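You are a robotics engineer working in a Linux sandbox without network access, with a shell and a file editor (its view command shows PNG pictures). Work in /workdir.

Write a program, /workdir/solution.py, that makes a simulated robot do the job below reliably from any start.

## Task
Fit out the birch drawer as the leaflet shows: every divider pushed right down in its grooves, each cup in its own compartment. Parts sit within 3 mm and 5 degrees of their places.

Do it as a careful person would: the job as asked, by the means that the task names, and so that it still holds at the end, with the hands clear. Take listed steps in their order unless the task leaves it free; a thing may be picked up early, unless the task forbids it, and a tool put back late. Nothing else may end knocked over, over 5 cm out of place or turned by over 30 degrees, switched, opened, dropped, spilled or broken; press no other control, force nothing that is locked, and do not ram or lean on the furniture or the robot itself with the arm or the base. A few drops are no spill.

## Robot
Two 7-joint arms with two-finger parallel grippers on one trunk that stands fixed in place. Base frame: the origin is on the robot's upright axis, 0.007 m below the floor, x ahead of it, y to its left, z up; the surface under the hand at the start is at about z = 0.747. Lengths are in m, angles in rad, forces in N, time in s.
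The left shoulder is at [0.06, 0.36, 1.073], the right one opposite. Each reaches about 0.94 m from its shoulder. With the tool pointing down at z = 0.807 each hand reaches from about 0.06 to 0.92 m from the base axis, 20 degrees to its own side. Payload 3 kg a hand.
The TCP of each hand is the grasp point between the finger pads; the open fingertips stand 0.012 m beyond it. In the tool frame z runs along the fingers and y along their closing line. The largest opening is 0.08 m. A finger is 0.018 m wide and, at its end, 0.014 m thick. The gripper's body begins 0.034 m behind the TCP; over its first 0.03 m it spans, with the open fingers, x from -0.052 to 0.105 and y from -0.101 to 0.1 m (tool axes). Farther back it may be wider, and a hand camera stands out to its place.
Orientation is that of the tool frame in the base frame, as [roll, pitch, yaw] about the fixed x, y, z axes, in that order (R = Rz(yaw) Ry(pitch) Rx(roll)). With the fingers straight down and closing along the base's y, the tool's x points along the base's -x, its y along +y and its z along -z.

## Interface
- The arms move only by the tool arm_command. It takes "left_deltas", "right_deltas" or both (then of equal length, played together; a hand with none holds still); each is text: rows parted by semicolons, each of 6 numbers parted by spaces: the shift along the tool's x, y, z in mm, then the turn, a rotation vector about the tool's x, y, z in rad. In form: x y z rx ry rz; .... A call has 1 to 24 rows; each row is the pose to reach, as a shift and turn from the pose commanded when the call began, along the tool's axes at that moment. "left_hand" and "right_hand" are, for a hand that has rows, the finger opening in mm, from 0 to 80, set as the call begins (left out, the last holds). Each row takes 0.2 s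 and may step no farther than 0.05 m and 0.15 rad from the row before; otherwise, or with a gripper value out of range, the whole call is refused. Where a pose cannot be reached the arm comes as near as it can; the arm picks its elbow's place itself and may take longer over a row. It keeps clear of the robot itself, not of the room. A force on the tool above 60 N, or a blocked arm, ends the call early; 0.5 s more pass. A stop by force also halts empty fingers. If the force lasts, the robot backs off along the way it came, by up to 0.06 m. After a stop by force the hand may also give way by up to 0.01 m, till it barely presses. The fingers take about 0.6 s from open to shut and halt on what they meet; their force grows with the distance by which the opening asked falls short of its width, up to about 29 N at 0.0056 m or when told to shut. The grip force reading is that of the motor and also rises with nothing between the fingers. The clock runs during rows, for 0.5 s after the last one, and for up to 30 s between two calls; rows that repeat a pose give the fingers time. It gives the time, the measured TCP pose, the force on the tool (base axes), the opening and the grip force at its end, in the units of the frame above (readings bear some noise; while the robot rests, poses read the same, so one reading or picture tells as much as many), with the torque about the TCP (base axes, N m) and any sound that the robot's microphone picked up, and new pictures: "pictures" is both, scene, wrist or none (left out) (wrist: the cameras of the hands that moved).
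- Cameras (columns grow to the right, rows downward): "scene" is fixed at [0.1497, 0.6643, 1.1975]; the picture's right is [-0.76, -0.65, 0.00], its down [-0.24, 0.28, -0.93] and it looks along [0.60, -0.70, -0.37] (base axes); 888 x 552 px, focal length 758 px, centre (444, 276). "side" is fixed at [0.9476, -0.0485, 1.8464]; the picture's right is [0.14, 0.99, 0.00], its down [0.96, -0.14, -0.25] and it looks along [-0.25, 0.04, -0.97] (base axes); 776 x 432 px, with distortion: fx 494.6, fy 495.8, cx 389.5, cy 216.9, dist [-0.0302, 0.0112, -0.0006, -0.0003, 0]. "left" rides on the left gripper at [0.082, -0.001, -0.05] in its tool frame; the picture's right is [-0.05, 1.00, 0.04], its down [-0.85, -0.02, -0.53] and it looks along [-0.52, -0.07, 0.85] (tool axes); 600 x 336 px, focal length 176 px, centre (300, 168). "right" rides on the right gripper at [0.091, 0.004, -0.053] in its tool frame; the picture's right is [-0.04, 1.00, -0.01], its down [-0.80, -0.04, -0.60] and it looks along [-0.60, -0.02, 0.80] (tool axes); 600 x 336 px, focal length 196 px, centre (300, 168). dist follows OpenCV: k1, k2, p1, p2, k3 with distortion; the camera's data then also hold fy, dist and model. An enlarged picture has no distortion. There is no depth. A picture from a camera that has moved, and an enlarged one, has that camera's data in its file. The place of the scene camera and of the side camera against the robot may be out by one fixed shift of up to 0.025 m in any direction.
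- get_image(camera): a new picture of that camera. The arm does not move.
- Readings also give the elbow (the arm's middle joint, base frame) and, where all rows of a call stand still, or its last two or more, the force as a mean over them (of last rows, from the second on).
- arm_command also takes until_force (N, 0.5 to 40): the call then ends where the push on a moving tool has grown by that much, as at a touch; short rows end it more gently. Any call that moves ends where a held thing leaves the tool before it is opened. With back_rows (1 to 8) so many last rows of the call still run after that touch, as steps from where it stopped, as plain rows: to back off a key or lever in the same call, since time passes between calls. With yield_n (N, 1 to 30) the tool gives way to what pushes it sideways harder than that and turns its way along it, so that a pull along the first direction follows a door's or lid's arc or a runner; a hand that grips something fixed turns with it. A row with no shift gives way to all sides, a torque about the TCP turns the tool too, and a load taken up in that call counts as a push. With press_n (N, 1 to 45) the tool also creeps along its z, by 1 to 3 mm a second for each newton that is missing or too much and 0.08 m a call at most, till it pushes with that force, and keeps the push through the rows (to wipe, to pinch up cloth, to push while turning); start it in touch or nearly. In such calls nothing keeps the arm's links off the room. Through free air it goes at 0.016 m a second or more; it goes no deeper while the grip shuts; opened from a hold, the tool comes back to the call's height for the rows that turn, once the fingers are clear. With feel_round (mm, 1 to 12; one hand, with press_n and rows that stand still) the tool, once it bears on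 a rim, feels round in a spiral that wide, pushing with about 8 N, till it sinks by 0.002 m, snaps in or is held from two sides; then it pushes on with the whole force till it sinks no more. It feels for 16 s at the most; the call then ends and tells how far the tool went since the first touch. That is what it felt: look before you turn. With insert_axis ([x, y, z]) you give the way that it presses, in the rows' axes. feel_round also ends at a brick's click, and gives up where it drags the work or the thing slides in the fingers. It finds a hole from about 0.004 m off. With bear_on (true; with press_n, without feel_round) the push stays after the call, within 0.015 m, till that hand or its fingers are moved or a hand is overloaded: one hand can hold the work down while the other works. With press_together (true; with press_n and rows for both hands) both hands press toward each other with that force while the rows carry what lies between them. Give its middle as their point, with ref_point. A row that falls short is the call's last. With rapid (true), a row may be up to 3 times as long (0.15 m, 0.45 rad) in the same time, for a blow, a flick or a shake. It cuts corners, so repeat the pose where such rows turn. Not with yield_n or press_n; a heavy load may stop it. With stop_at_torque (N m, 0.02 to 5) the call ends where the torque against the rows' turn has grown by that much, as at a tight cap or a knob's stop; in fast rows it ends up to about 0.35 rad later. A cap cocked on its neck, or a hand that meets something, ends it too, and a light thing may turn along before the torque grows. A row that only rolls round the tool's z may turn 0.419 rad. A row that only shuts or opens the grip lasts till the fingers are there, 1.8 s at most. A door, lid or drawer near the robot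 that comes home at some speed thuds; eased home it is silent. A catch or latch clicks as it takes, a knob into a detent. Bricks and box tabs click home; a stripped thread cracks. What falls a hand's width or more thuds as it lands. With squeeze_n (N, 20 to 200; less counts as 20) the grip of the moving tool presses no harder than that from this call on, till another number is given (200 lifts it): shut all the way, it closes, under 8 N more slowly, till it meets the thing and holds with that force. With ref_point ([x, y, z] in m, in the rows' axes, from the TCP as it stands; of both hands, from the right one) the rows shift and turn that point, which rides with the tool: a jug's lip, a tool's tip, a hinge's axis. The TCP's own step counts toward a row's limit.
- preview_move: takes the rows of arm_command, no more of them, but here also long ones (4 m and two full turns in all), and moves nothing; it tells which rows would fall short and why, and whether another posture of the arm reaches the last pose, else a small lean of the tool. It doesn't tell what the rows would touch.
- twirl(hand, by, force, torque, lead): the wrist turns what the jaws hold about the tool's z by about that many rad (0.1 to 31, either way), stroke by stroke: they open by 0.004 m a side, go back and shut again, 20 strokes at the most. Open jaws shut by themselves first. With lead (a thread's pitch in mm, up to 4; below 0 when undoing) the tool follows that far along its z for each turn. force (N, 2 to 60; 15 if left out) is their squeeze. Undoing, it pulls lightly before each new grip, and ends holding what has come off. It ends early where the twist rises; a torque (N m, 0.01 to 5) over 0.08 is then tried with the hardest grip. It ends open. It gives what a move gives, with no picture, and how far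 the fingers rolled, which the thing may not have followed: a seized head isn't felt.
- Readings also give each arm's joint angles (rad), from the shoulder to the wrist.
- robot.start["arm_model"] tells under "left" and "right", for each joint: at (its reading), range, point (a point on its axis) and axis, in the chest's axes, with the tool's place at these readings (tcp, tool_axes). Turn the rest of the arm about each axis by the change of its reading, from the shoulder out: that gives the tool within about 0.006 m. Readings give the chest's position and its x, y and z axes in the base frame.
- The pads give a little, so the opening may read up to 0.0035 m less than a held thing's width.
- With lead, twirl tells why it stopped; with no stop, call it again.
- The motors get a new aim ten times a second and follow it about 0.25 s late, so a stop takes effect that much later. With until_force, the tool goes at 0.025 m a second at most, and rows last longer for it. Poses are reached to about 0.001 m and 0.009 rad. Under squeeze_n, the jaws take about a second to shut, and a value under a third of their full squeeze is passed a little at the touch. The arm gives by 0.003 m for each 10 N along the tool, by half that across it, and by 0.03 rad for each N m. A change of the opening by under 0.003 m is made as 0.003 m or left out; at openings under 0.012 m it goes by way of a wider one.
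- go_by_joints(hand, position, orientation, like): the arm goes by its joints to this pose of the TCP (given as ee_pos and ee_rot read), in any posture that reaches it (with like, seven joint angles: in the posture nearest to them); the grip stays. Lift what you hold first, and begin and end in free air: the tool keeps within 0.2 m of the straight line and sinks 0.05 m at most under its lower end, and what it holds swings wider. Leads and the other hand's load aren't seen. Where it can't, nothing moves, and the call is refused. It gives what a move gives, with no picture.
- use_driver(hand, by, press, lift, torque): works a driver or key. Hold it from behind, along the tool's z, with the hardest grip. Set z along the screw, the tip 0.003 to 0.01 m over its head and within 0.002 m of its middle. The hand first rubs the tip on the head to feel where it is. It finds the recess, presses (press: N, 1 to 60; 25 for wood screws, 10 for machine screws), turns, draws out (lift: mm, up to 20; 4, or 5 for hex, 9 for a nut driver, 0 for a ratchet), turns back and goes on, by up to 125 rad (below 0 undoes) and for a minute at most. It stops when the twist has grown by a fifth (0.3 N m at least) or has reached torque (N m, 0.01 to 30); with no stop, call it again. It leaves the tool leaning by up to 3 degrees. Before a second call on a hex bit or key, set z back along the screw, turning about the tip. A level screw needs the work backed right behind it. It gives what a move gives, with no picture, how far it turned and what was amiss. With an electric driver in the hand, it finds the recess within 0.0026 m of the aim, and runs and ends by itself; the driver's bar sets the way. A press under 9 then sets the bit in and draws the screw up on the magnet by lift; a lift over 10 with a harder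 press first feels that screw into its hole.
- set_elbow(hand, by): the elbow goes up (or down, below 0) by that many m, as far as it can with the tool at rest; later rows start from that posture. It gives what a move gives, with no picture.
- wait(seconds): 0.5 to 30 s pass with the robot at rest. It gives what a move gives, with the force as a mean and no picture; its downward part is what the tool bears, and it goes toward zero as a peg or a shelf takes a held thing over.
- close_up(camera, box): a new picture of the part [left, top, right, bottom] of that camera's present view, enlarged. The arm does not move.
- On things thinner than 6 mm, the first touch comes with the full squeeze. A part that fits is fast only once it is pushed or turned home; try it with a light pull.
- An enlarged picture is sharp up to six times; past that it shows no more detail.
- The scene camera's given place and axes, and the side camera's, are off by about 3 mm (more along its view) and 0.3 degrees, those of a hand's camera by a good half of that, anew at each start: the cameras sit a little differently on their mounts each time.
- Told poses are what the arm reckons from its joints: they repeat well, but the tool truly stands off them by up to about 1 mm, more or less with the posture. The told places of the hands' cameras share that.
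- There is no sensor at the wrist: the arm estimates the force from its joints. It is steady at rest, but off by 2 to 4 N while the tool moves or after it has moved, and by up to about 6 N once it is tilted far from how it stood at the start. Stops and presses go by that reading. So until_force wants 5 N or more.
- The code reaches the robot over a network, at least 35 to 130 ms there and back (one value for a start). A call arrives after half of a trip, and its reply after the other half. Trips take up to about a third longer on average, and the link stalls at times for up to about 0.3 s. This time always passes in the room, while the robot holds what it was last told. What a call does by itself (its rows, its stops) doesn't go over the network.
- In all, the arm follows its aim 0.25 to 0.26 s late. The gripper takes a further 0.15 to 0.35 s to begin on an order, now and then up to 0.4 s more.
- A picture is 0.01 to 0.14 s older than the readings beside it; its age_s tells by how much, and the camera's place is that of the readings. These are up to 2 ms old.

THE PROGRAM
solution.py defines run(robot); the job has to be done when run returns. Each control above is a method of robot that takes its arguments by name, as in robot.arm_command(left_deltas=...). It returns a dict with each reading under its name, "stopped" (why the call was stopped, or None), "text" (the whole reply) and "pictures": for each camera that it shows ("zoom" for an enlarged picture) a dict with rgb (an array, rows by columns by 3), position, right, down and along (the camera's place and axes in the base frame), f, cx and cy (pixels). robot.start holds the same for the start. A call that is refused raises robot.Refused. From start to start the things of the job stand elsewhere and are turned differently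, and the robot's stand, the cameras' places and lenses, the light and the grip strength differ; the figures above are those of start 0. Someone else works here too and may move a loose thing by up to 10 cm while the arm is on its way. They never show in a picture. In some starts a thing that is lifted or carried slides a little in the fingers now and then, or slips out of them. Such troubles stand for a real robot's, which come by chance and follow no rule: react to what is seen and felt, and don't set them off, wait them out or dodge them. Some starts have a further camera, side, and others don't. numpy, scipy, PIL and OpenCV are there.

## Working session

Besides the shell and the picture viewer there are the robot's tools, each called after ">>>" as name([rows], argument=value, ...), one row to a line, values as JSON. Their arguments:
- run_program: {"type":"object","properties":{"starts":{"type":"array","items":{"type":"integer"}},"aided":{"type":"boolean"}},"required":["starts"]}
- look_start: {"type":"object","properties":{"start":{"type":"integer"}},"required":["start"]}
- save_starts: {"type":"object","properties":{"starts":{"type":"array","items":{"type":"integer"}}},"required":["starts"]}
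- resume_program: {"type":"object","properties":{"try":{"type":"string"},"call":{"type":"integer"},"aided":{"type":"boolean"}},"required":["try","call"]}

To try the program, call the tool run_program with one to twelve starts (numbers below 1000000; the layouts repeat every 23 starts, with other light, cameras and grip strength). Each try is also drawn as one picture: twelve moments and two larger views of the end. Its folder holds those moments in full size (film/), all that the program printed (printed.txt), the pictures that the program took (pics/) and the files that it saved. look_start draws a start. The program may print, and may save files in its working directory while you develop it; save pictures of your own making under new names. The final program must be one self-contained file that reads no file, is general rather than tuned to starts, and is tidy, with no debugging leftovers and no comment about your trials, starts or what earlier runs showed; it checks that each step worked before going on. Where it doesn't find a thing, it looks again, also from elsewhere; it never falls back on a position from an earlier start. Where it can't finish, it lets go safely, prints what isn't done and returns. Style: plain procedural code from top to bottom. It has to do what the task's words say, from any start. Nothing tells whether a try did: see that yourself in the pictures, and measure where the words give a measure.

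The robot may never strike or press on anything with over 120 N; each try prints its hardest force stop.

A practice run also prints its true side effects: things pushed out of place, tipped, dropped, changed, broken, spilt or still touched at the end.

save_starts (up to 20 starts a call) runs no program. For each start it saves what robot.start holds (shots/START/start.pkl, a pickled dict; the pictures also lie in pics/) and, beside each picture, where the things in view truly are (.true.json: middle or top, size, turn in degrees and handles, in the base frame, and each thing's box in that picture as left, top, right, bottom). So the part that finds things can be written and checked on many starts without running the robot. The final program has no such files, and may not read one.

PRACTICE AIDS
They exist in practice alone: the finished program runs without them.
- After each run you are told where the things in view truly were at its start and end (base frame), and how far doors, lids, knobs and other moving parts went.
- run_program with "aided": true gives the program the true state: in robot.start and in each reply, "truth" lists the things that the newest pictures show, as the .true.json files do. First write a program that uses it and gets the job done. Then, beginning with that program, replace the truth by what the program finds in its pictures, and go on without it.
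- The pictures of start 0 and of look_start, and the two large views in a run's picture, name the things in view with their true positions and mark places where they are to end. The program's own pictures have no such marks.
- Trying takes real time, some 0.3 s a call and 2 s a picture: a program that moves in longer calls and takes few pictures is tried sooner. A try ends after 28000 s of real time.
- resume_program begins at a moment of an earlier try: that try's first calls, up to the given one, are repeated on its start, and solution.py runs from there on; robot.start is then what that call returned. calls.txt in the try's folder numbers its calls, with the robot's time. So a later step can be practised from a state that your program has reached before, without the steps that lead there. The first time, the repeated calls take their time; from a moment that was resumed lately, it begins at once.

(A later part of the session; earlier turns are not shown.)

```bash
cd /workdir; cat src/50_work.py
```

```text
# ---------------------------------------------------------------- handling

def need(condition, trouble='the arm could not go on'):
    if not condition:
        raise Setback(trouble)


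def carrying_height():
    return S['table'] + 0.15


def holds(hand, span):
    return max(span - 0.005, 0.001) < opening(hand) < span + 0.005


def set_fingers(hand, width):
    send(hand, [S['aim'][hand]] * 5, width=width, touching=True)


def shut(hand, span):
    send(hand, [S['aim'][hand]] * 5, width=0, touching=True, squeeze_n=20 if span < THIN else 200)


def relocate(views, thing, play, least=0.35):
    """Fits a resting thing anew, within `play` of where it was. True if at least that share of its edges is there."""
    kind, T, solids = thing['kind'], thing['T'], solids_but(thing)
    T = best_shift(views, *shape(kind), T, lattice([play, play, 0], play / 12) @ T[:3, :3], solids)[1]
    T, share = refit(views, kind, T, play, solids)
    log('   relocate', kind, mm(thing['T'], T), '%.2f' % share)
    thing['T'] = T
    return share > least


def take(thing, plan):
    """Takes a thing up. False if, seen from near by, it is a cup that lies the other way round."""
    hand, back = plan['hand'], -0.04 * (thing['T'] @ plan['hold'])[:3, 2]
    park(other(hand))
    S['failed'].append(thing['T'] @ plan['grip'])
    need(travel(hand, shifted(thing['T'] @ plan['grip'], back + UP * 0.04), carrying_height(), width=plan['width'], rest=2))
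    views = [snap(hand, corners(thing['kind'], thing['T'], 0.01))]
    if not relocate(views, thing, 0.006):
        S['empty'].append(corners(thing['kind'], thing['T']).mean(0))
        raise Setback('the part is not where it was')
    if wrong_end_up(views, thing['kind'], thing['T']):
        thing['T'] = flipped('cup', thing['T'], 0)
        return False
    goal = thing['T'] @ pose(plan['hold'][:3, 3], plan['grip'][:3, :3])
    move(hand, shifted(goal, back), goal, until_force=8)
    log('   at', mm(goal, tool(hand)), S['reading'][hand + '_force']) if plan['span'] > 0.02 else 0
    need(norm(gap(goal, tool(hand))[0]) < 0.004, 'the hand met something')
    shut(hand, plan['span'])
    log('   shut', opening(hand), S['reading'][hand + '_grip_force'])
    if not holds(hand, plan['span']):
        set_fingers(hand, plan['width'])
        raise Setback('the fingers missed the part')
    thing.update(held=inv(plan['hold']), hand=hand, span=plan['span'])
    if not move(hand, shifted(goal, UP * 0.025), until_force=25):
        move(hand, goal, until_force=8)
        let_go(hand, thing)
        raise Setback('the part did not come up')
    S['failed'].pop()
    return True


def let_go(hand, thing):
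    set_fingers(hand, thing['span'] + LEAVING_PLAY[thing['kind']])
    del thing['held']


def lift(hand, height=0.08):
    return move(hand, shifted(S['aim'][hand], UP * height), step=0.02, rest=2)


def leave(hand, thing, place, height):
    """Lets go of a thing at its place and rises by that height. A cup's wall may cling to a pad: the fingers then slide down it."""
    low = S['aim'][hand]
    let_go(hand, thing)
    for attempt in range(4 if thing['span'] < THIN else 0):
        thing['T'] = place
        move(hand, shifted(low, UP * 0.022), rest=2)
        if relocate([snap(hand)], thing, 0.008, 0.6):
            break
        move(hand, shifted(low, -UP * 0.008), until_force=8, touching=True)
        if attempt:
            shut(hand, thing['span'])
            set_fingers(hand, thing['span'] + LEAVING_PLAY['cup'])
    thing['T'] = place
    move(hand, shifted(low, UP * height), step=0.02, rest=2)


def set_down(hand, thing, place):
    goal = place @ inv(thing['held'])
    need(travel(hand, shifted(goal, UP * 0.03), carrying_height()))
    need(holds(hand, thing['span']), 'the part slipped out')
    if move(hand, shifted(goal, UP * 0.003), until_force=8):
        move(hand, shifted(goal, -UP * 0.001), step=0.001, until_force=6, touching=True)
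    log('   down', mm(goal, tool(hand)))
    leave(hand, thing, place, 0.08)


def put_away(hand, thing):
    """Stands a held thing on a free place, or else lays it there."""
    grip, points = inv(thing['held']), hand_points(hand, thing['span'] + LEAVING_PLAY[thing['kind']])
    for lying in (False, True):
        places = [T for place in rest_places(thing, lying) for T in alike(thing, place)]
        costs = resting_costs(hand, places, grip)
        for i in np.argsort(costs):
            if costs[i] < np.inf and clearance(carry(places[i] @ grip, points), solids_but(thing)) > 0.002:
                return set_down(hand, thing, places[i])
    raise Setback('there is no room to put the part down')


def stand_up(giver, thing):
    """Passes a board that is held flat to the other hand, which stands it on the table."""
    taker, way = other(giver), passing(giver, thing)
    if way is None:
        return put_away(giver, thing)
    air, held, grip = way
    goal, span = air @ grip, THICK * S['scale']
    log('   pass', air[:3, 3], air[:3, 0], air[:3, 2], grip[:3, 3], 'pitch %.2f' % np.arcsin(grip[2, 0]))
    before = shifted(goal, 0.04 * (air[:3, 2] - goal[:3, 2]))
    need(travel(giver, air @ inv(held), carrying_height()))
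    need(holds(giver, thing['span']), 'the part slipped out')
    need(travel(taker, shifted(before, [0, 0.08 * side_of(taker), 0]), carrying_height(), width=span + 0.016))
    if move(taker, before, goal, step=0.01, rest=1):
        shut(taker, span)
    if not holds(taker, span):
        set_fingers(taker, span + 0.016)
        move(taker, before, step=0.01)
        raise Setback('the other hand did not get the part')
    let_go(giver, thing)
    thing.update(T=air, held=inv(grip), hand=taker, span=span)
    away = shifted(S['aim'][giver], 0.04 * (air[:3, 1] - S['aim'][giver][:3, 2]))
    need(move(giver, away, shifted(away, [0, 0.08 * side_of(giver), 0]), step=0.015))
    park(giver)
    put_away(taker, thing)


def drag_ways(thing):
    """Free shifts for a lying part: first those after which it can be taken best, then those that give it more room."""
    kind, T, around = thing['kind'], thing['T'], solids_but(thing)
    sets = [end_grips()] if kind == 'cup' else [flat_grips(kind, True)] + [lengthwise_grips()] * (kind == 'short')
    points, ways = carry(T, box_points(shape(kind)[1])), []
    middle, tight = points.mean(0), min(clearance(points, around, 1), 0) - 0.0015
    for yaw in yaw_of(S['drawer']['T']) + np.radians(np.arange(0, 360, 15)):
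        step, ease = turn(UP * yaw) @ [0.002 if in_drawer(kind, T) else 0.015, 0, 0], [0]
        if any(norm(middle - start) < 0.3 * norm(tried) and step @ tried > 0.7 * norm(step) * norm(tried) for start, tried in S['dragged']):
            continue
        for shift in np.outer(np.arange(1, 0.13 / norm(step)), step):
            if (middle + shift)[0] < NEAREST or abs(middle + shift - S['home'])[1] > max(abs(middle - S['home'])[1], 0.4):
                break
            if clearance(points + shift, around, 0.01) < tight:
                break
            plans = filter(None, (best_plan(thing, grips, None, 12, shifted(T, shift)) for grips in sets))
            ease.append(next((2 - plan['cost'] / 12 for plan in plans), 0))
            gain = np.subtract(*(clearance(points + UP * 0.01 + way, around, 0.09) for way in (shift, 0)))
            if ease[-1] or gain > 0.01:
                ways.append((sum(ease[-2:]) + gain - 0.1 * norm(shift), shift - step / 2 * bool(ease[-2])))
    return middle, [shift for _, shift in sorted(ways, key=lambda way: -way[0])]


def drag(thing):
    """Slides a lying part, under the fingertips, to where it has more room. False if there is no way to."""
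    middle, shifts = drag_ways(thing)
    axis, length, height = (2, CUP_HEIGHT, 2 * CUP_RADIUS) if thing['kind'] == 'cup' else (0, LENGTH[thing['kind']], THICK)
    along, across = thing['T'][:3, axis], np.cross(UP, thing['T'][:3, axis])
    if in_drawer(thing['kind'], thing['T']):
        width, ways = 0, ([0, 0.01, -0.01], [0, 90, 180, 270], [0, 0.2, -0.2], np.arange(-2, 3) / 25)
    else:
        width, ways = min(length / 4, 0.06) * (abs(along[2]) < 0.05), ([0], [90, 270], np.arange(-4, 5) / 5, [0])
    offset, aside, yaw, pitch, roll = choices(both_ways([0, 0.08, 0.16, 0.24]), *ways)
    tops = middle + np.c_[offset * length, aside, height / 2 * S['scale'] + tip_depth(pitch)] @ [along, across, UP]
    touches = pose(tops, tool_axes(np.radians(yaw) + np.arctan2(along[1], along[0]), pitch, roll))
    for shift in shifts:
        costs = np.array([sum(strain(hand, T) + crowding(hand, T) for T in (touches, pose(shift) @ touches)) for hand in HANDS])
        costs += 20 * abs(offset) + 100 * abs(aside) + 4 * abs(pitch) + 10 * abs(roll)
        for which, i in zip(*np.unravel_index(np.argsort(costs, axis=None)[:np.isfinite(costs).sum()], costs.shape)):
            hand, touch = HANDS[which], touches[i]
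            body = carry(touch, hand_points(hand, width)) + UP * 0.004
            if all(clearance(body + shift * share, solids_but(thing)) > 0.002 for share in (0, 1, 0.5)):
                log('drag', hand, shift, offset[i], yaw[i], pitch[i], roll[i])
                S['dragged'].append((middle, shift))
                park(other(hand))
                need(travel(hand, shifted(touch, UP * 0.05), carrying_height(), width=width, rest=2))
                move(hand, shifted(touch, -UP * 0.003), until_force=8, touching=True)
                log('   touch', mm(touch, tool(hand)))
                pressing = at_height(touch, tool(hand)[2, 3] - 0.002)
                move(hand, pressing, rest=1, touching=True)
                move(hand, shifted(pressing, shift), until_force=15, touching=True)
                log('   dragged', mm(shifted(touch, shift), tool(hand)), S['reading'][hand + '_force'])
                lift(hand)
                return True
    return False


def tipped(place, half, lead, trail):
    """A board's pose with its lower corners at +half and -half shifted by lead and trail from their seats."""
    lead, trail = np.array(lead), np.array(trail)
    return place @ pose((lead + trail) / 2, turn(np.cross([0.5 / half, 0, 0], lead - trail)))


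def seats(kind, place):
    """For the ends at +x and -x of a board: the middle of the groove's floor, and the groove's height."""
    scale, found = S['scale'], []
    for end in (1, -1):
        point = carry(S['drawer']['T'] @ place, [end * LENGTH[kind] / 2 * scale, 0, 0])
        seat = (point, (DRAWER_HEIGHT - FLOOR) * scale)
        for host in fitted():
            if host['kind'] in ('rail', 'grooved'):
                local = carry(inv(S['drawer']['T'] @ host['place']), point)
                if abs(local[1]) < THICK / 2 and abs(local[0]) < LENGTH[host['kind']] / 2 * scale:
                    seat = (carry(host['T'], local), HEIGHT * scale)
        found.append(seat)
    return found


def measure_drawer(views):
    """Fits the drawer anew, and in it the dividers that have grooves."""
    before = S['drawer']['T']
    solids = [solid(thing) for thing in S['things']]
    T = best_shift(views, *shape('drawer'), before, lattice([0.008, 0.008, 0], 0.0006), solids)[1]
    T, _, share = fit_edges(views, *shape('drawer'), T, [0.003, 0.003, 0.002, 0.003, 0.003, 0.02, 0], reach=4.0, solids=solids)
    log('   drawer', mm(before, T), '%.2f' % share)
    need(share > 0.55, 'the drawer is not where it was')
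    move_drawer_to(T)
    for thing in fitted():
        if thing['kind'] in ('rail', 'grooved'):
            thing['T'] = fit_edges(views, *shape(thing['kind']), thing['T'], [0.0005, 0.0005, 0, 0, 0, 0.003, 0],
                                   solids=solids_but(thing))[0]


def register(views):
    """Corrects the place of the camera that took these views by how they show the drawer."""
    drawer = S['drawer']
    edges = np.concatenate([carry(inv(drawer['T']) @ thing['T'], shape(thing['kind'])[0])
                            for thing in [drawer] + fitted() if thing['kind'] in ('drawer', 'rail', 'grooved')])
    boxes, solids = shape('drawer')[1], [solid(thing) for thing in S['things']]
    across = lattice([0.006, 0.006, 0], 0.0004) @ (inv(drawer['T']) @ views[0]['eye'])[:3, :3].T
    T = best_shift(views, edges, boxes, drawer['T'], across, solids)[1]
    T = fit_edges(views, edges, boxes, T, [0.001] * 3 + [0.002] * 3 + [0], solids=solids)[0]
    log('   register', mm(drawer['T'], T))
    for view in views:
        view['eye'] = drawer['T'] @ inv(T) @ view['eye']


def side_views(hand, thing):
    """The idle hand's views of a thing and of the drawer under it, the nearer end first."""
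    T, kind = thing['T'], thing['kind']
    points = corners(kind, T, 0.012)
    points = np.concatenate([points + UP * 0.005, np.c_[points[:, :2], np.full(8, S['table'] + 0.04)]])
    near = carry(inv(T), points)[:, 0] * (inv(T) @ tool(other(hand)))[0, 3] > 0
    views = [snap(other(hand), part, 5.0) for part in ([points[near], points[~near]] if kind == 'rail' else [points])]
    for view in views:
        view['blinds'].append((tool(hand), hand_boxes(opening(hand))))
    register(views)
    return views


def measure_part(thing, guess, own, side, play):
    """Fits a board near the guess: across by the working hand's views, if any, along and in height by the idle hand's. True if it is seen."""
    edges, boxes = shape(thing['kind'])
    solids = solids_but(thing)
    turns = np.arange(-round(play / 0.001), round(play / 0.001) + 1) * 0.001 / edges[..., 0].max()
    middle = pose(UP * 0.03)
    T = max((best_shift(side, edges, boxes, guess @ pose(UP * 0.03, turn([0, angle, 0])) @ inv(middle),
                        lattice([play, 0, play], 0.0006), solids) for angle in turns), key=lambda trial: trial[0])[1]
    T = fit_edges(own, edges, boxes, T, [0, 0.0004, 0, 0.002, 0, 0.004, 0], solids=solids)[0]
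    T, _, share = fit_edges(side, edges, boxes, T, [0.002, 0, 0.002, 0, 0.02, 0, 0], solids=solids)
    if len(side) > 1:
        T = best_shift(side[:1], edges, boxes, T, lattice([0.003, 0, 0], 0.0001), solids)[1]
    log('   part', mm(thing['T'], T), '%.2f' % share)
    if share > 0.4:
        thing['T'] = T
    return share > 0.4


def measure_held(hand, thing, own):
    """Finds how a board sits in the fingers."""
    need(holds(hand, thing['span']), 'the part slipped out')
    T = own[0]['tool'] if own else tool(hand)
    thing['T'] = T @ thing['held']
    side = side_views(hand, thing)
    need(any(measure_part(thing, thing['T'], own, side, play) for play in (0.007, 0.02)), 'the part is not seen in the fingers')
    thing['held'] = inv(T) @ thing['T']


def measure_cup(hand, thing, own):
    """Finds how a cup hangs in the fingers, between which it may have slid and swung."""
    need(holds(hand, thing['span']), 'the part slipped out')
    T = own[0]['tool']
    guesses = [T @ pose(UP * depth, turn([0, swing, 0])) @ thing['held'] for depth in (0, 0.004, 0.008) for swing in np.arange(-4, 5) / 12]
    fits = [fit_edges(own, *shape('cup'), guess, [0.003, 0.003, 0.003, 0.05, 0.05, 0, 0], reach=5.0) for guess in guesses]
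    found, _, share = max(fits, key=lambda fit: fit[2])
    log('   part', mm(thing['T'], found), '%.2f' % share)
    need(share > 0.5, 'the part is not seen in the fingers')
    thing.update(T=found, held=inv(T) @ found)


def hover(hand, thing, place):
    """Holds a thing over its place, a board with the idle hand looking on, and measures the drawer. Gives the hand's views."""
    goal = shifted(S['drawer']['T'] @ place, UP * ((DRAWER_HEIGHT - FLOOR) * S['scale'] + 0.018))
    need(travel(hand, goal @ inv(thing['held']), carrying_height(), rest=3 * (thing['kind'] == 'cup')))
    if thing['kind'] != 'cup':
        watch(other(hand), goal)
    thing['T'] = tool(hand) @ thing['held']
    views = [snap(hand)]
    measure_drawer(views)
    return views


def push_down(hand, goal):
    """Pushes on, bit by bit, till the tool is at the goal or bears as much as it may; then eases off."""
    for _ in range(30):
        way = tool(hand)[2, 3] - goal[2, 3]
        stride = min(max(way, 0) + 0.003, (HARDEST_PUSH - norm(S['reading'][hand + '_force'])) / ARM_STIFFNESS)
        if stride < 0.001 or not move(hand, at_height(goal, S['aim'][hand][2, 3] - stride), step=0.0025, rest=1, touching=True):
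            break
        if way < 0.0015:
            break
    log('   pushed', _, mm(goal, tool(hand)), S['reading'][hand + '_force'])
    move(hand, at_height(goal, tool(hand)[2, 3]), step=0.006, rest=1, touching=True)


def enter_grooves(hand, thing, place, scope):
    """Feels first one end of a board, then the other, into its groove, and slides it down. True if it went in."""
    half = LENGTH[thing['kind']] / 2 * S['scale']
    ends = np.array([[half, 0, 0], [-half, 0, 0]])
    (front, front_height), (back, back_height) = seats(thing['kind'], place)
    goal = S['drawer']['T'] @ place
    goal = tipped(goal, half, *(carry(inv(goal), [front, back]) - ends))
    log('   seat', mm(S['drawer']['T'] @ place, goal), 'span %.1f' % ((norm(front - back) - 2 * half) * 1000))
    sways = scope * (0.001 + 0.013 * half) * np.array([0] + [1, 1, -1, -1] * 3 + [0])
    depths, nudge = np.linspace(-0.001, 0.0035, len(sways)), scope * 0.0014
    if back_height > front_height:
        half = -half
    high, low = max(front_height, back_height), min(front_height, back_height)
    raised = max(high, low + 0.006)

    def at(along, lead, trail, lead_sway=0.0, trail_sway=0.0):
        along *= np.sign(half)
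        return tipped(goal, half, [along, lead_sway, min(lead, trail)], [along, trail_sway, trail]) @ inv(thing['held'])

    need(move(hand, at(-nudge, high + 0.002, raised + 0.002), rest=1))
    log('   A', ends_at(goal, hand, thing, half, high, low))
    lead_down = [at(-nudge, high - depth, raised - depth, lead_sway=sway) for sway, depth in zip(sways, depths)]
    lead_in = [at(along, high - depths[-1], raised - depths[-1], lead_sway=sway / 2)
               for sway, along in zip(sways[5:], np.linspace(-nudge, nudge, 9))]
    need(move(hand, *lead_down, *lead_in, touching=True))
    log('   B', ends_at(goal, hand, thing, half, high, low))
    trail_down = [at(nudge, high - depths[-1], low - depth, trail_sway=sway) for sway, depth in zip(sways, depths)]
    need(move(hand, at(nudge, high - depths[-1], low + 0.0025), *trail_down, at(nudge / 2, high, low - 0.005), touching=True))
    log('   D', ends_at(goal, hand, thing, half, high, low))
    measure_held(hand, thing, [])
    log('   D2', ends_at(goal, hand, thing, half, high, low))
    if carry(inv(goal) @ thing['T'], ends)[:, 2].max() > low - 0.002:
        log('MISSED THE GROOVE')
        return False
    move(hand, at(0, high, low - 0.008), at(0, high, 0), step=0.004, until_force=12, touching=True)
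    log('   depth %.1f' % ((inv(goal) @ tool(hand) @ thing['held'])[2, 3] * 1000))
    push_down(hand, at(0, high, 0))
    thing['T'] = tool(hand) @ thing['held']
    return True


def press(hand, thing, goal, along, depth):
    """With the shut fingertips, that far along from a board's middle, pushes it towards the goal by that depth at most.
    True if it is felt to be right down there."""
    yaw, pitch = choices([0, np.pi], np.arange(-8, 9) / 10)
    top = carry(goal, [along, 0, HEIGHT * S['scale']])
    seated = pose(top + UP * (tip_depth(pitch)[:, None] + 0.0018), tool_axes(yaw_of(goal) + yaw, pitch))
    around = solids_but(thing) + [(shifted(goal, UP * 0.002), shape(thing['kind'])[1])]
    blocked = np.array([clearance(carry(T, hand_points(hand, 0)), around) < -0.001 for T in seated])
    costs = strain(hand, seated) + 4 * abs(pitch) - 2 * seated[:, :3, 1] @ tool(hand)[:3, 1] + 100 * blocked
    if costs.min() > 100:
        return False
    seated = seated[costs.argmin()]
    above = at_height(seated, corners(thing['kind'], thing['T'])[:, 2].max() + 0.045)
    need(travel(hand, above, above[2, 3], width=0, rest=3))
    move(hand, seated, step=0.004, until_force=8, touching=True)
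    push_down(hand, at_height(seated, max(seated[2, 3], tool(hand)[2, 3] - depth)))
    felt = tool(hand)[2, 3] - seated[2, 3]
    thing['T'] = shifted(goal, UP * felt)
    log('   felt', along, '%.1f' % (felt * 1000))
    need(move(hand, above, step=0.02, rest=1))
    return felt < 0.0017


def press_home(hand, thing, place):
    """Presses a board that is in its grooves till it is seen and felt to be right down."""
    goal, half = S['drawer']['T'] @ place, LENGTH[thing['kind']] / 2 * S['scale']
    for attempt in range(8):
        views = side_views(hand, thing)
        guesses = [(thing['T'], 0.008)] + [(shifted(goal, UP * z), 0.012) for z in (0.008, 0.02, 0.032)]
        need(any(measure_part(thing, guess, [], views, play) for guess, play in guesses), 'the divider is not seen in its grooves')
        proud = carry(inv(goal) @ thing['T'], [[half, 0, 0], [-half, 0, 0]])[:, 2]
        log('   proud', proud * 1000)
        if attempt or abs(proud).max() > 0.0015:
            # A tight divider goes down more easily end by end.
            higher = np.copysign(0.6 * half, proud[0] - proud[1])
            press(hand, thing, goal, higher, np.ptp(proud) + 0.004)
            press(hand, thing, goal, -higher, 0.008)
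        if press(hand, thing, goal, 0, HEIGHT) and (proud.max() < 0.0015 + 0.0005 * attempt or attempt > 3):
            thing.update(T=goal, place=place)
            return
    raise Stuck('a divider does not go right down')


def fit_divider(hand, thing, place):
    for scope in (1.0, 1.0, 1.6):
        measure_held(hand, thing, hover(hand, thing, place))
        if enter_grooves(hand, thing, place, scope):
            let_go(hand, thing)
            need(lift(hand, 0.055))
            return press_home(hand, thing, place)
    raise Setback('the divider did not enter its grooves')


def fit_cup(hand, thing, place):
    measure_cup(hand, thing, hover(hand, thing, place))
    goal = S['drawer']['T'] @ place @ inv(thing['held'])
    need(move(hand, shifted(goal, UP * 0.066), shifted(goal, UP * 0.005), step=0.005, until_force=8), 'the cup met something')
    move(hand, goal, step=0.001, until_force=6, touching=True)
    log('   cup', mm(goal, tool(hand)))
    leave(hand, thing, S['drawer']['T'] @ place, 0.06)
    views = [snap(hand)]
    measure_drawer(views)
    need(relocate(views, thing, 0.006), 'the cup is not seen in its compartment')
    log('   cup off', (thing['T'] - S['drawer']['T'] @ place)[:2, 3] * 1000)
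    if norm((thing['T'] - S['drawer']['T'] @ place)[:2, 3]) < 0.0018:
        thing['place'] = place


def slid():
    return (S['drawer']['T'][:3, 3] - S['home']) * [1, 1, 0]


def slide_drawer(shift):
    """Takes the drawer by its near wall and slides it over the table."""
    def grip():
        T = upright(*S['drawer']['T'][:3, 3], wrap(yaw_of(S['drawer']['T']), np.pi))
        return T @ pose(np.array([(WALL - DRAWER_DEPTH) / 2, 0, DRAWER_HEIGHT - 0.012]) * S['scale'], tool_axes(-side_of(hand) * np.pi / 2))

    hand = HANDS[int(S['drawer']['T'][1, 3] < 0)]
    park(other(hand))
    need(travel(hand, shifted(grip(), UP * 0.08), carrying_height(), width=0.04, rest=2))
    measure_drawer([snap(hand)])
    need(move(hand, shifted(grip(), UP * 0.04), grip(), until_force=8), 'the hand met something')
    shut(hand, WALL)
    move(hand, shifted(grip(), shift), step=0.005, until_force=25, touching=True)
    set_fingers(hand, 0.04)
    lift(hand)
    follow_drawer(look_down([S['drawer']['T'][:2, 3] + shift[:2] + (0, y) for y in (0.11, -0.11)]))


def pull_drawer():
    """Draws the drawer nearer, which makes room for the hand behind it. False if it is as near as it may come."""
    T = S['drawer']['T']
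    way = min(corners('drawer', T)[:, 0].min() - NEAREST - 0.055, 0.08)
    if way < 0.02:
        return False
    log('pull', way)
    points, solids = carry(T, box_points(shape('drawer')[1][:1]) + UP * 0.02), [solid(thing) for thing in loose()]
    shifts = [turn(UP * (wrap(yaw_of(T), np.pi) + angle)) @ [-way, 0, 0] for angle in (0, 0.1, -0.1, 0.2, -0.2, 0.4, -0.4)]
    slide_drawer(max(shifts, key=lambda shift: clearance(np.r_[points + shift / 2, points + shift], solids, 0.03)))
    return True


def relay_plan(thing, limit):
    """A way to bring a thing to where it can be taken better."""
    kind, standing, lying = thing['kind'], rest_places(thing)[:3], rest_places(thing, True)
    if kind != 'cup':
        ways = [(edge_grips(kind), standing), (flat_grips(kind), None)] + [(lengthwise_grips(), standing + lying)] * (kind == 'short')
    else:
        lying = [T for T in lying if not stands(thing['T']) and best_plan(thing, body_grips(), standing, limit - 8, T)]
        ways = (rim_grips(0.3), standing), (body_grips(), standing), (body_grips(), lying), (end_grips(), lying), (rim_grips(0.9, 0.9), standing)
    for grips, places in ways:
        plan = best_plan(thing, grips, places, limit)
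        if plan:
            return plan


def relay(thing, limit):
    plan = relay_plan(thing, limit)
    log(thing['name'], 'relay', plan and tell(plan))
    if plan and take(thing, plan):
        if 'goal' in plan:
            set_down(plan['hand'], thing, plan['goal'])
        else:
            stand_up(plan['hand'], thing)
    return bool(plan)


def make_room(thing):
    """Moves the drawer away from a part behind it, or else a lying part away from what hems it in. False if neither can be done."""
    x, y, _ = thing['T'][:3, 3] - S['drawer']['T'][:3, 3]
    if x > max(0.6 * abs(y), DRAWER_DEPTH / 2) and pull_drawer():
        return True
    inside = in_drawer(thing['kind'], thing['T'])
    slides = inside and abs(thing['T'][2, 2]) < 0.6 if thing['kind'] == 'cup' else inside or thing['T'][2, 1] > 0.8
    if slides and drag(thing):
        survey()
        return True
    return False


def in_grooves(thing, goal):
    ends = np.outer([1, -1], [LENGTH[thing['kind']] / 2 * S['scale'], 0, 0])
    return (abs(carry(inv(goal) @ thing['T'], ends) - ends) < [0.003, 0.002, HEIGHT * S['scale'] - 0.003]).all()


def bring(name, kind, place):
    """Brings a part to its place or, if no grip serves for that, a step nearer to it."""
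    parts = sorted((thing for thing in loose() if thing['name'] in (name, kind)), key=lambda thing: thing['T'][0, 3])
    need(parts, 'it is not seen')
    for thing in parts:
        for goal in alike(thing, S['drawer']['T'] @ place):
            if kind != 'cup' and in_grooves(thing, goal):
                hand = HANDS[int(goal[1, 3] < 0)]
                log(name, 'IN GROOVES')
                park(hand)
                watch(other(hand), goal)
                return press_home(hand, thing, inv(S['drawer']['T']) @ goal)
    for thing in parts:
        if in_drawer(kind, thing['T']) and not (kind == 'cup' and stands(thing['T'])):
            return need(relay(thing, 14) or make_room(thing) or relay(thing, 30), 'there is no way to get it out of the drawer')
        if not stands(thing['T']) and (relay(thing, 14) or make_room(thing)):
            return
    standing = [thing for thing in parts if stands(thing['T'])]
    for thing in standing:
        plan = best_plan(thing, rim_grips(0.3) if kind == 'cup' else edge_grips(kind), [S['drawer']['T'] @ place], 3.5)
        if plan:
            log(name, 'direct', tell(plan))
            if take(thing, plan):
                (fit_cup if kind == 'cup' else fit_divider)(plan['hand'], thing, inv(S['drawer']['T']) @ plan['goal'])
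            return park(other(plan['hand']))
    if not any(relay(thing, 14) for thing in standing) and not any(map(make_room, standing)):
        if not any(relay(thing, 30) for thing in parts):
            S['empty'] += [corners(kind, thing['T']).mean(0) for thing in parts]
            raise Setback('there is no way to take it')


def free_hands():
    """Puts down whatever is held, and takes both hands out of the way."""
    for thing in S['things']:
        if 'held' in thing and holds(thing['hand'], thing['span']):
            hand = thing['hand']
            park(other(hand))
            try:
                put_away(hand, thing)
            except Setback:
                if holds(hand, thing['span']):
                    move(hand, at_height(S['aim'][hand], S['table'] + 0.02), until_force=6)
                    let_go(hand, thing)
        thing.pop('held', None)
    for hand in sorted(HANDS, key=lambda hand: tool(hand)[0, 3]):
        if opening(hand) < 0.014:
            set_fingers(hand, 0.02)
        park(hand)


def do_step(name, kind, place):
    count, setbacks = len(fitted()), 0
    for _ in range(20):
        try:
            if len(fitted()) == count:
                bring(name, kind, place)
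            elif norm(slid()) > 0.02:
                slide_drawer(-slid())
            else:
                return
        except Setback as setback:
            setbacks += 1
            if setbacks > 7:
                break
            print('%s: %s; looking again.' % (name, setback))
            log('SETBACK', truth_now())
            free_hands()
            survey()
    raise Stuck('the %s could not be fitted' % name)
```

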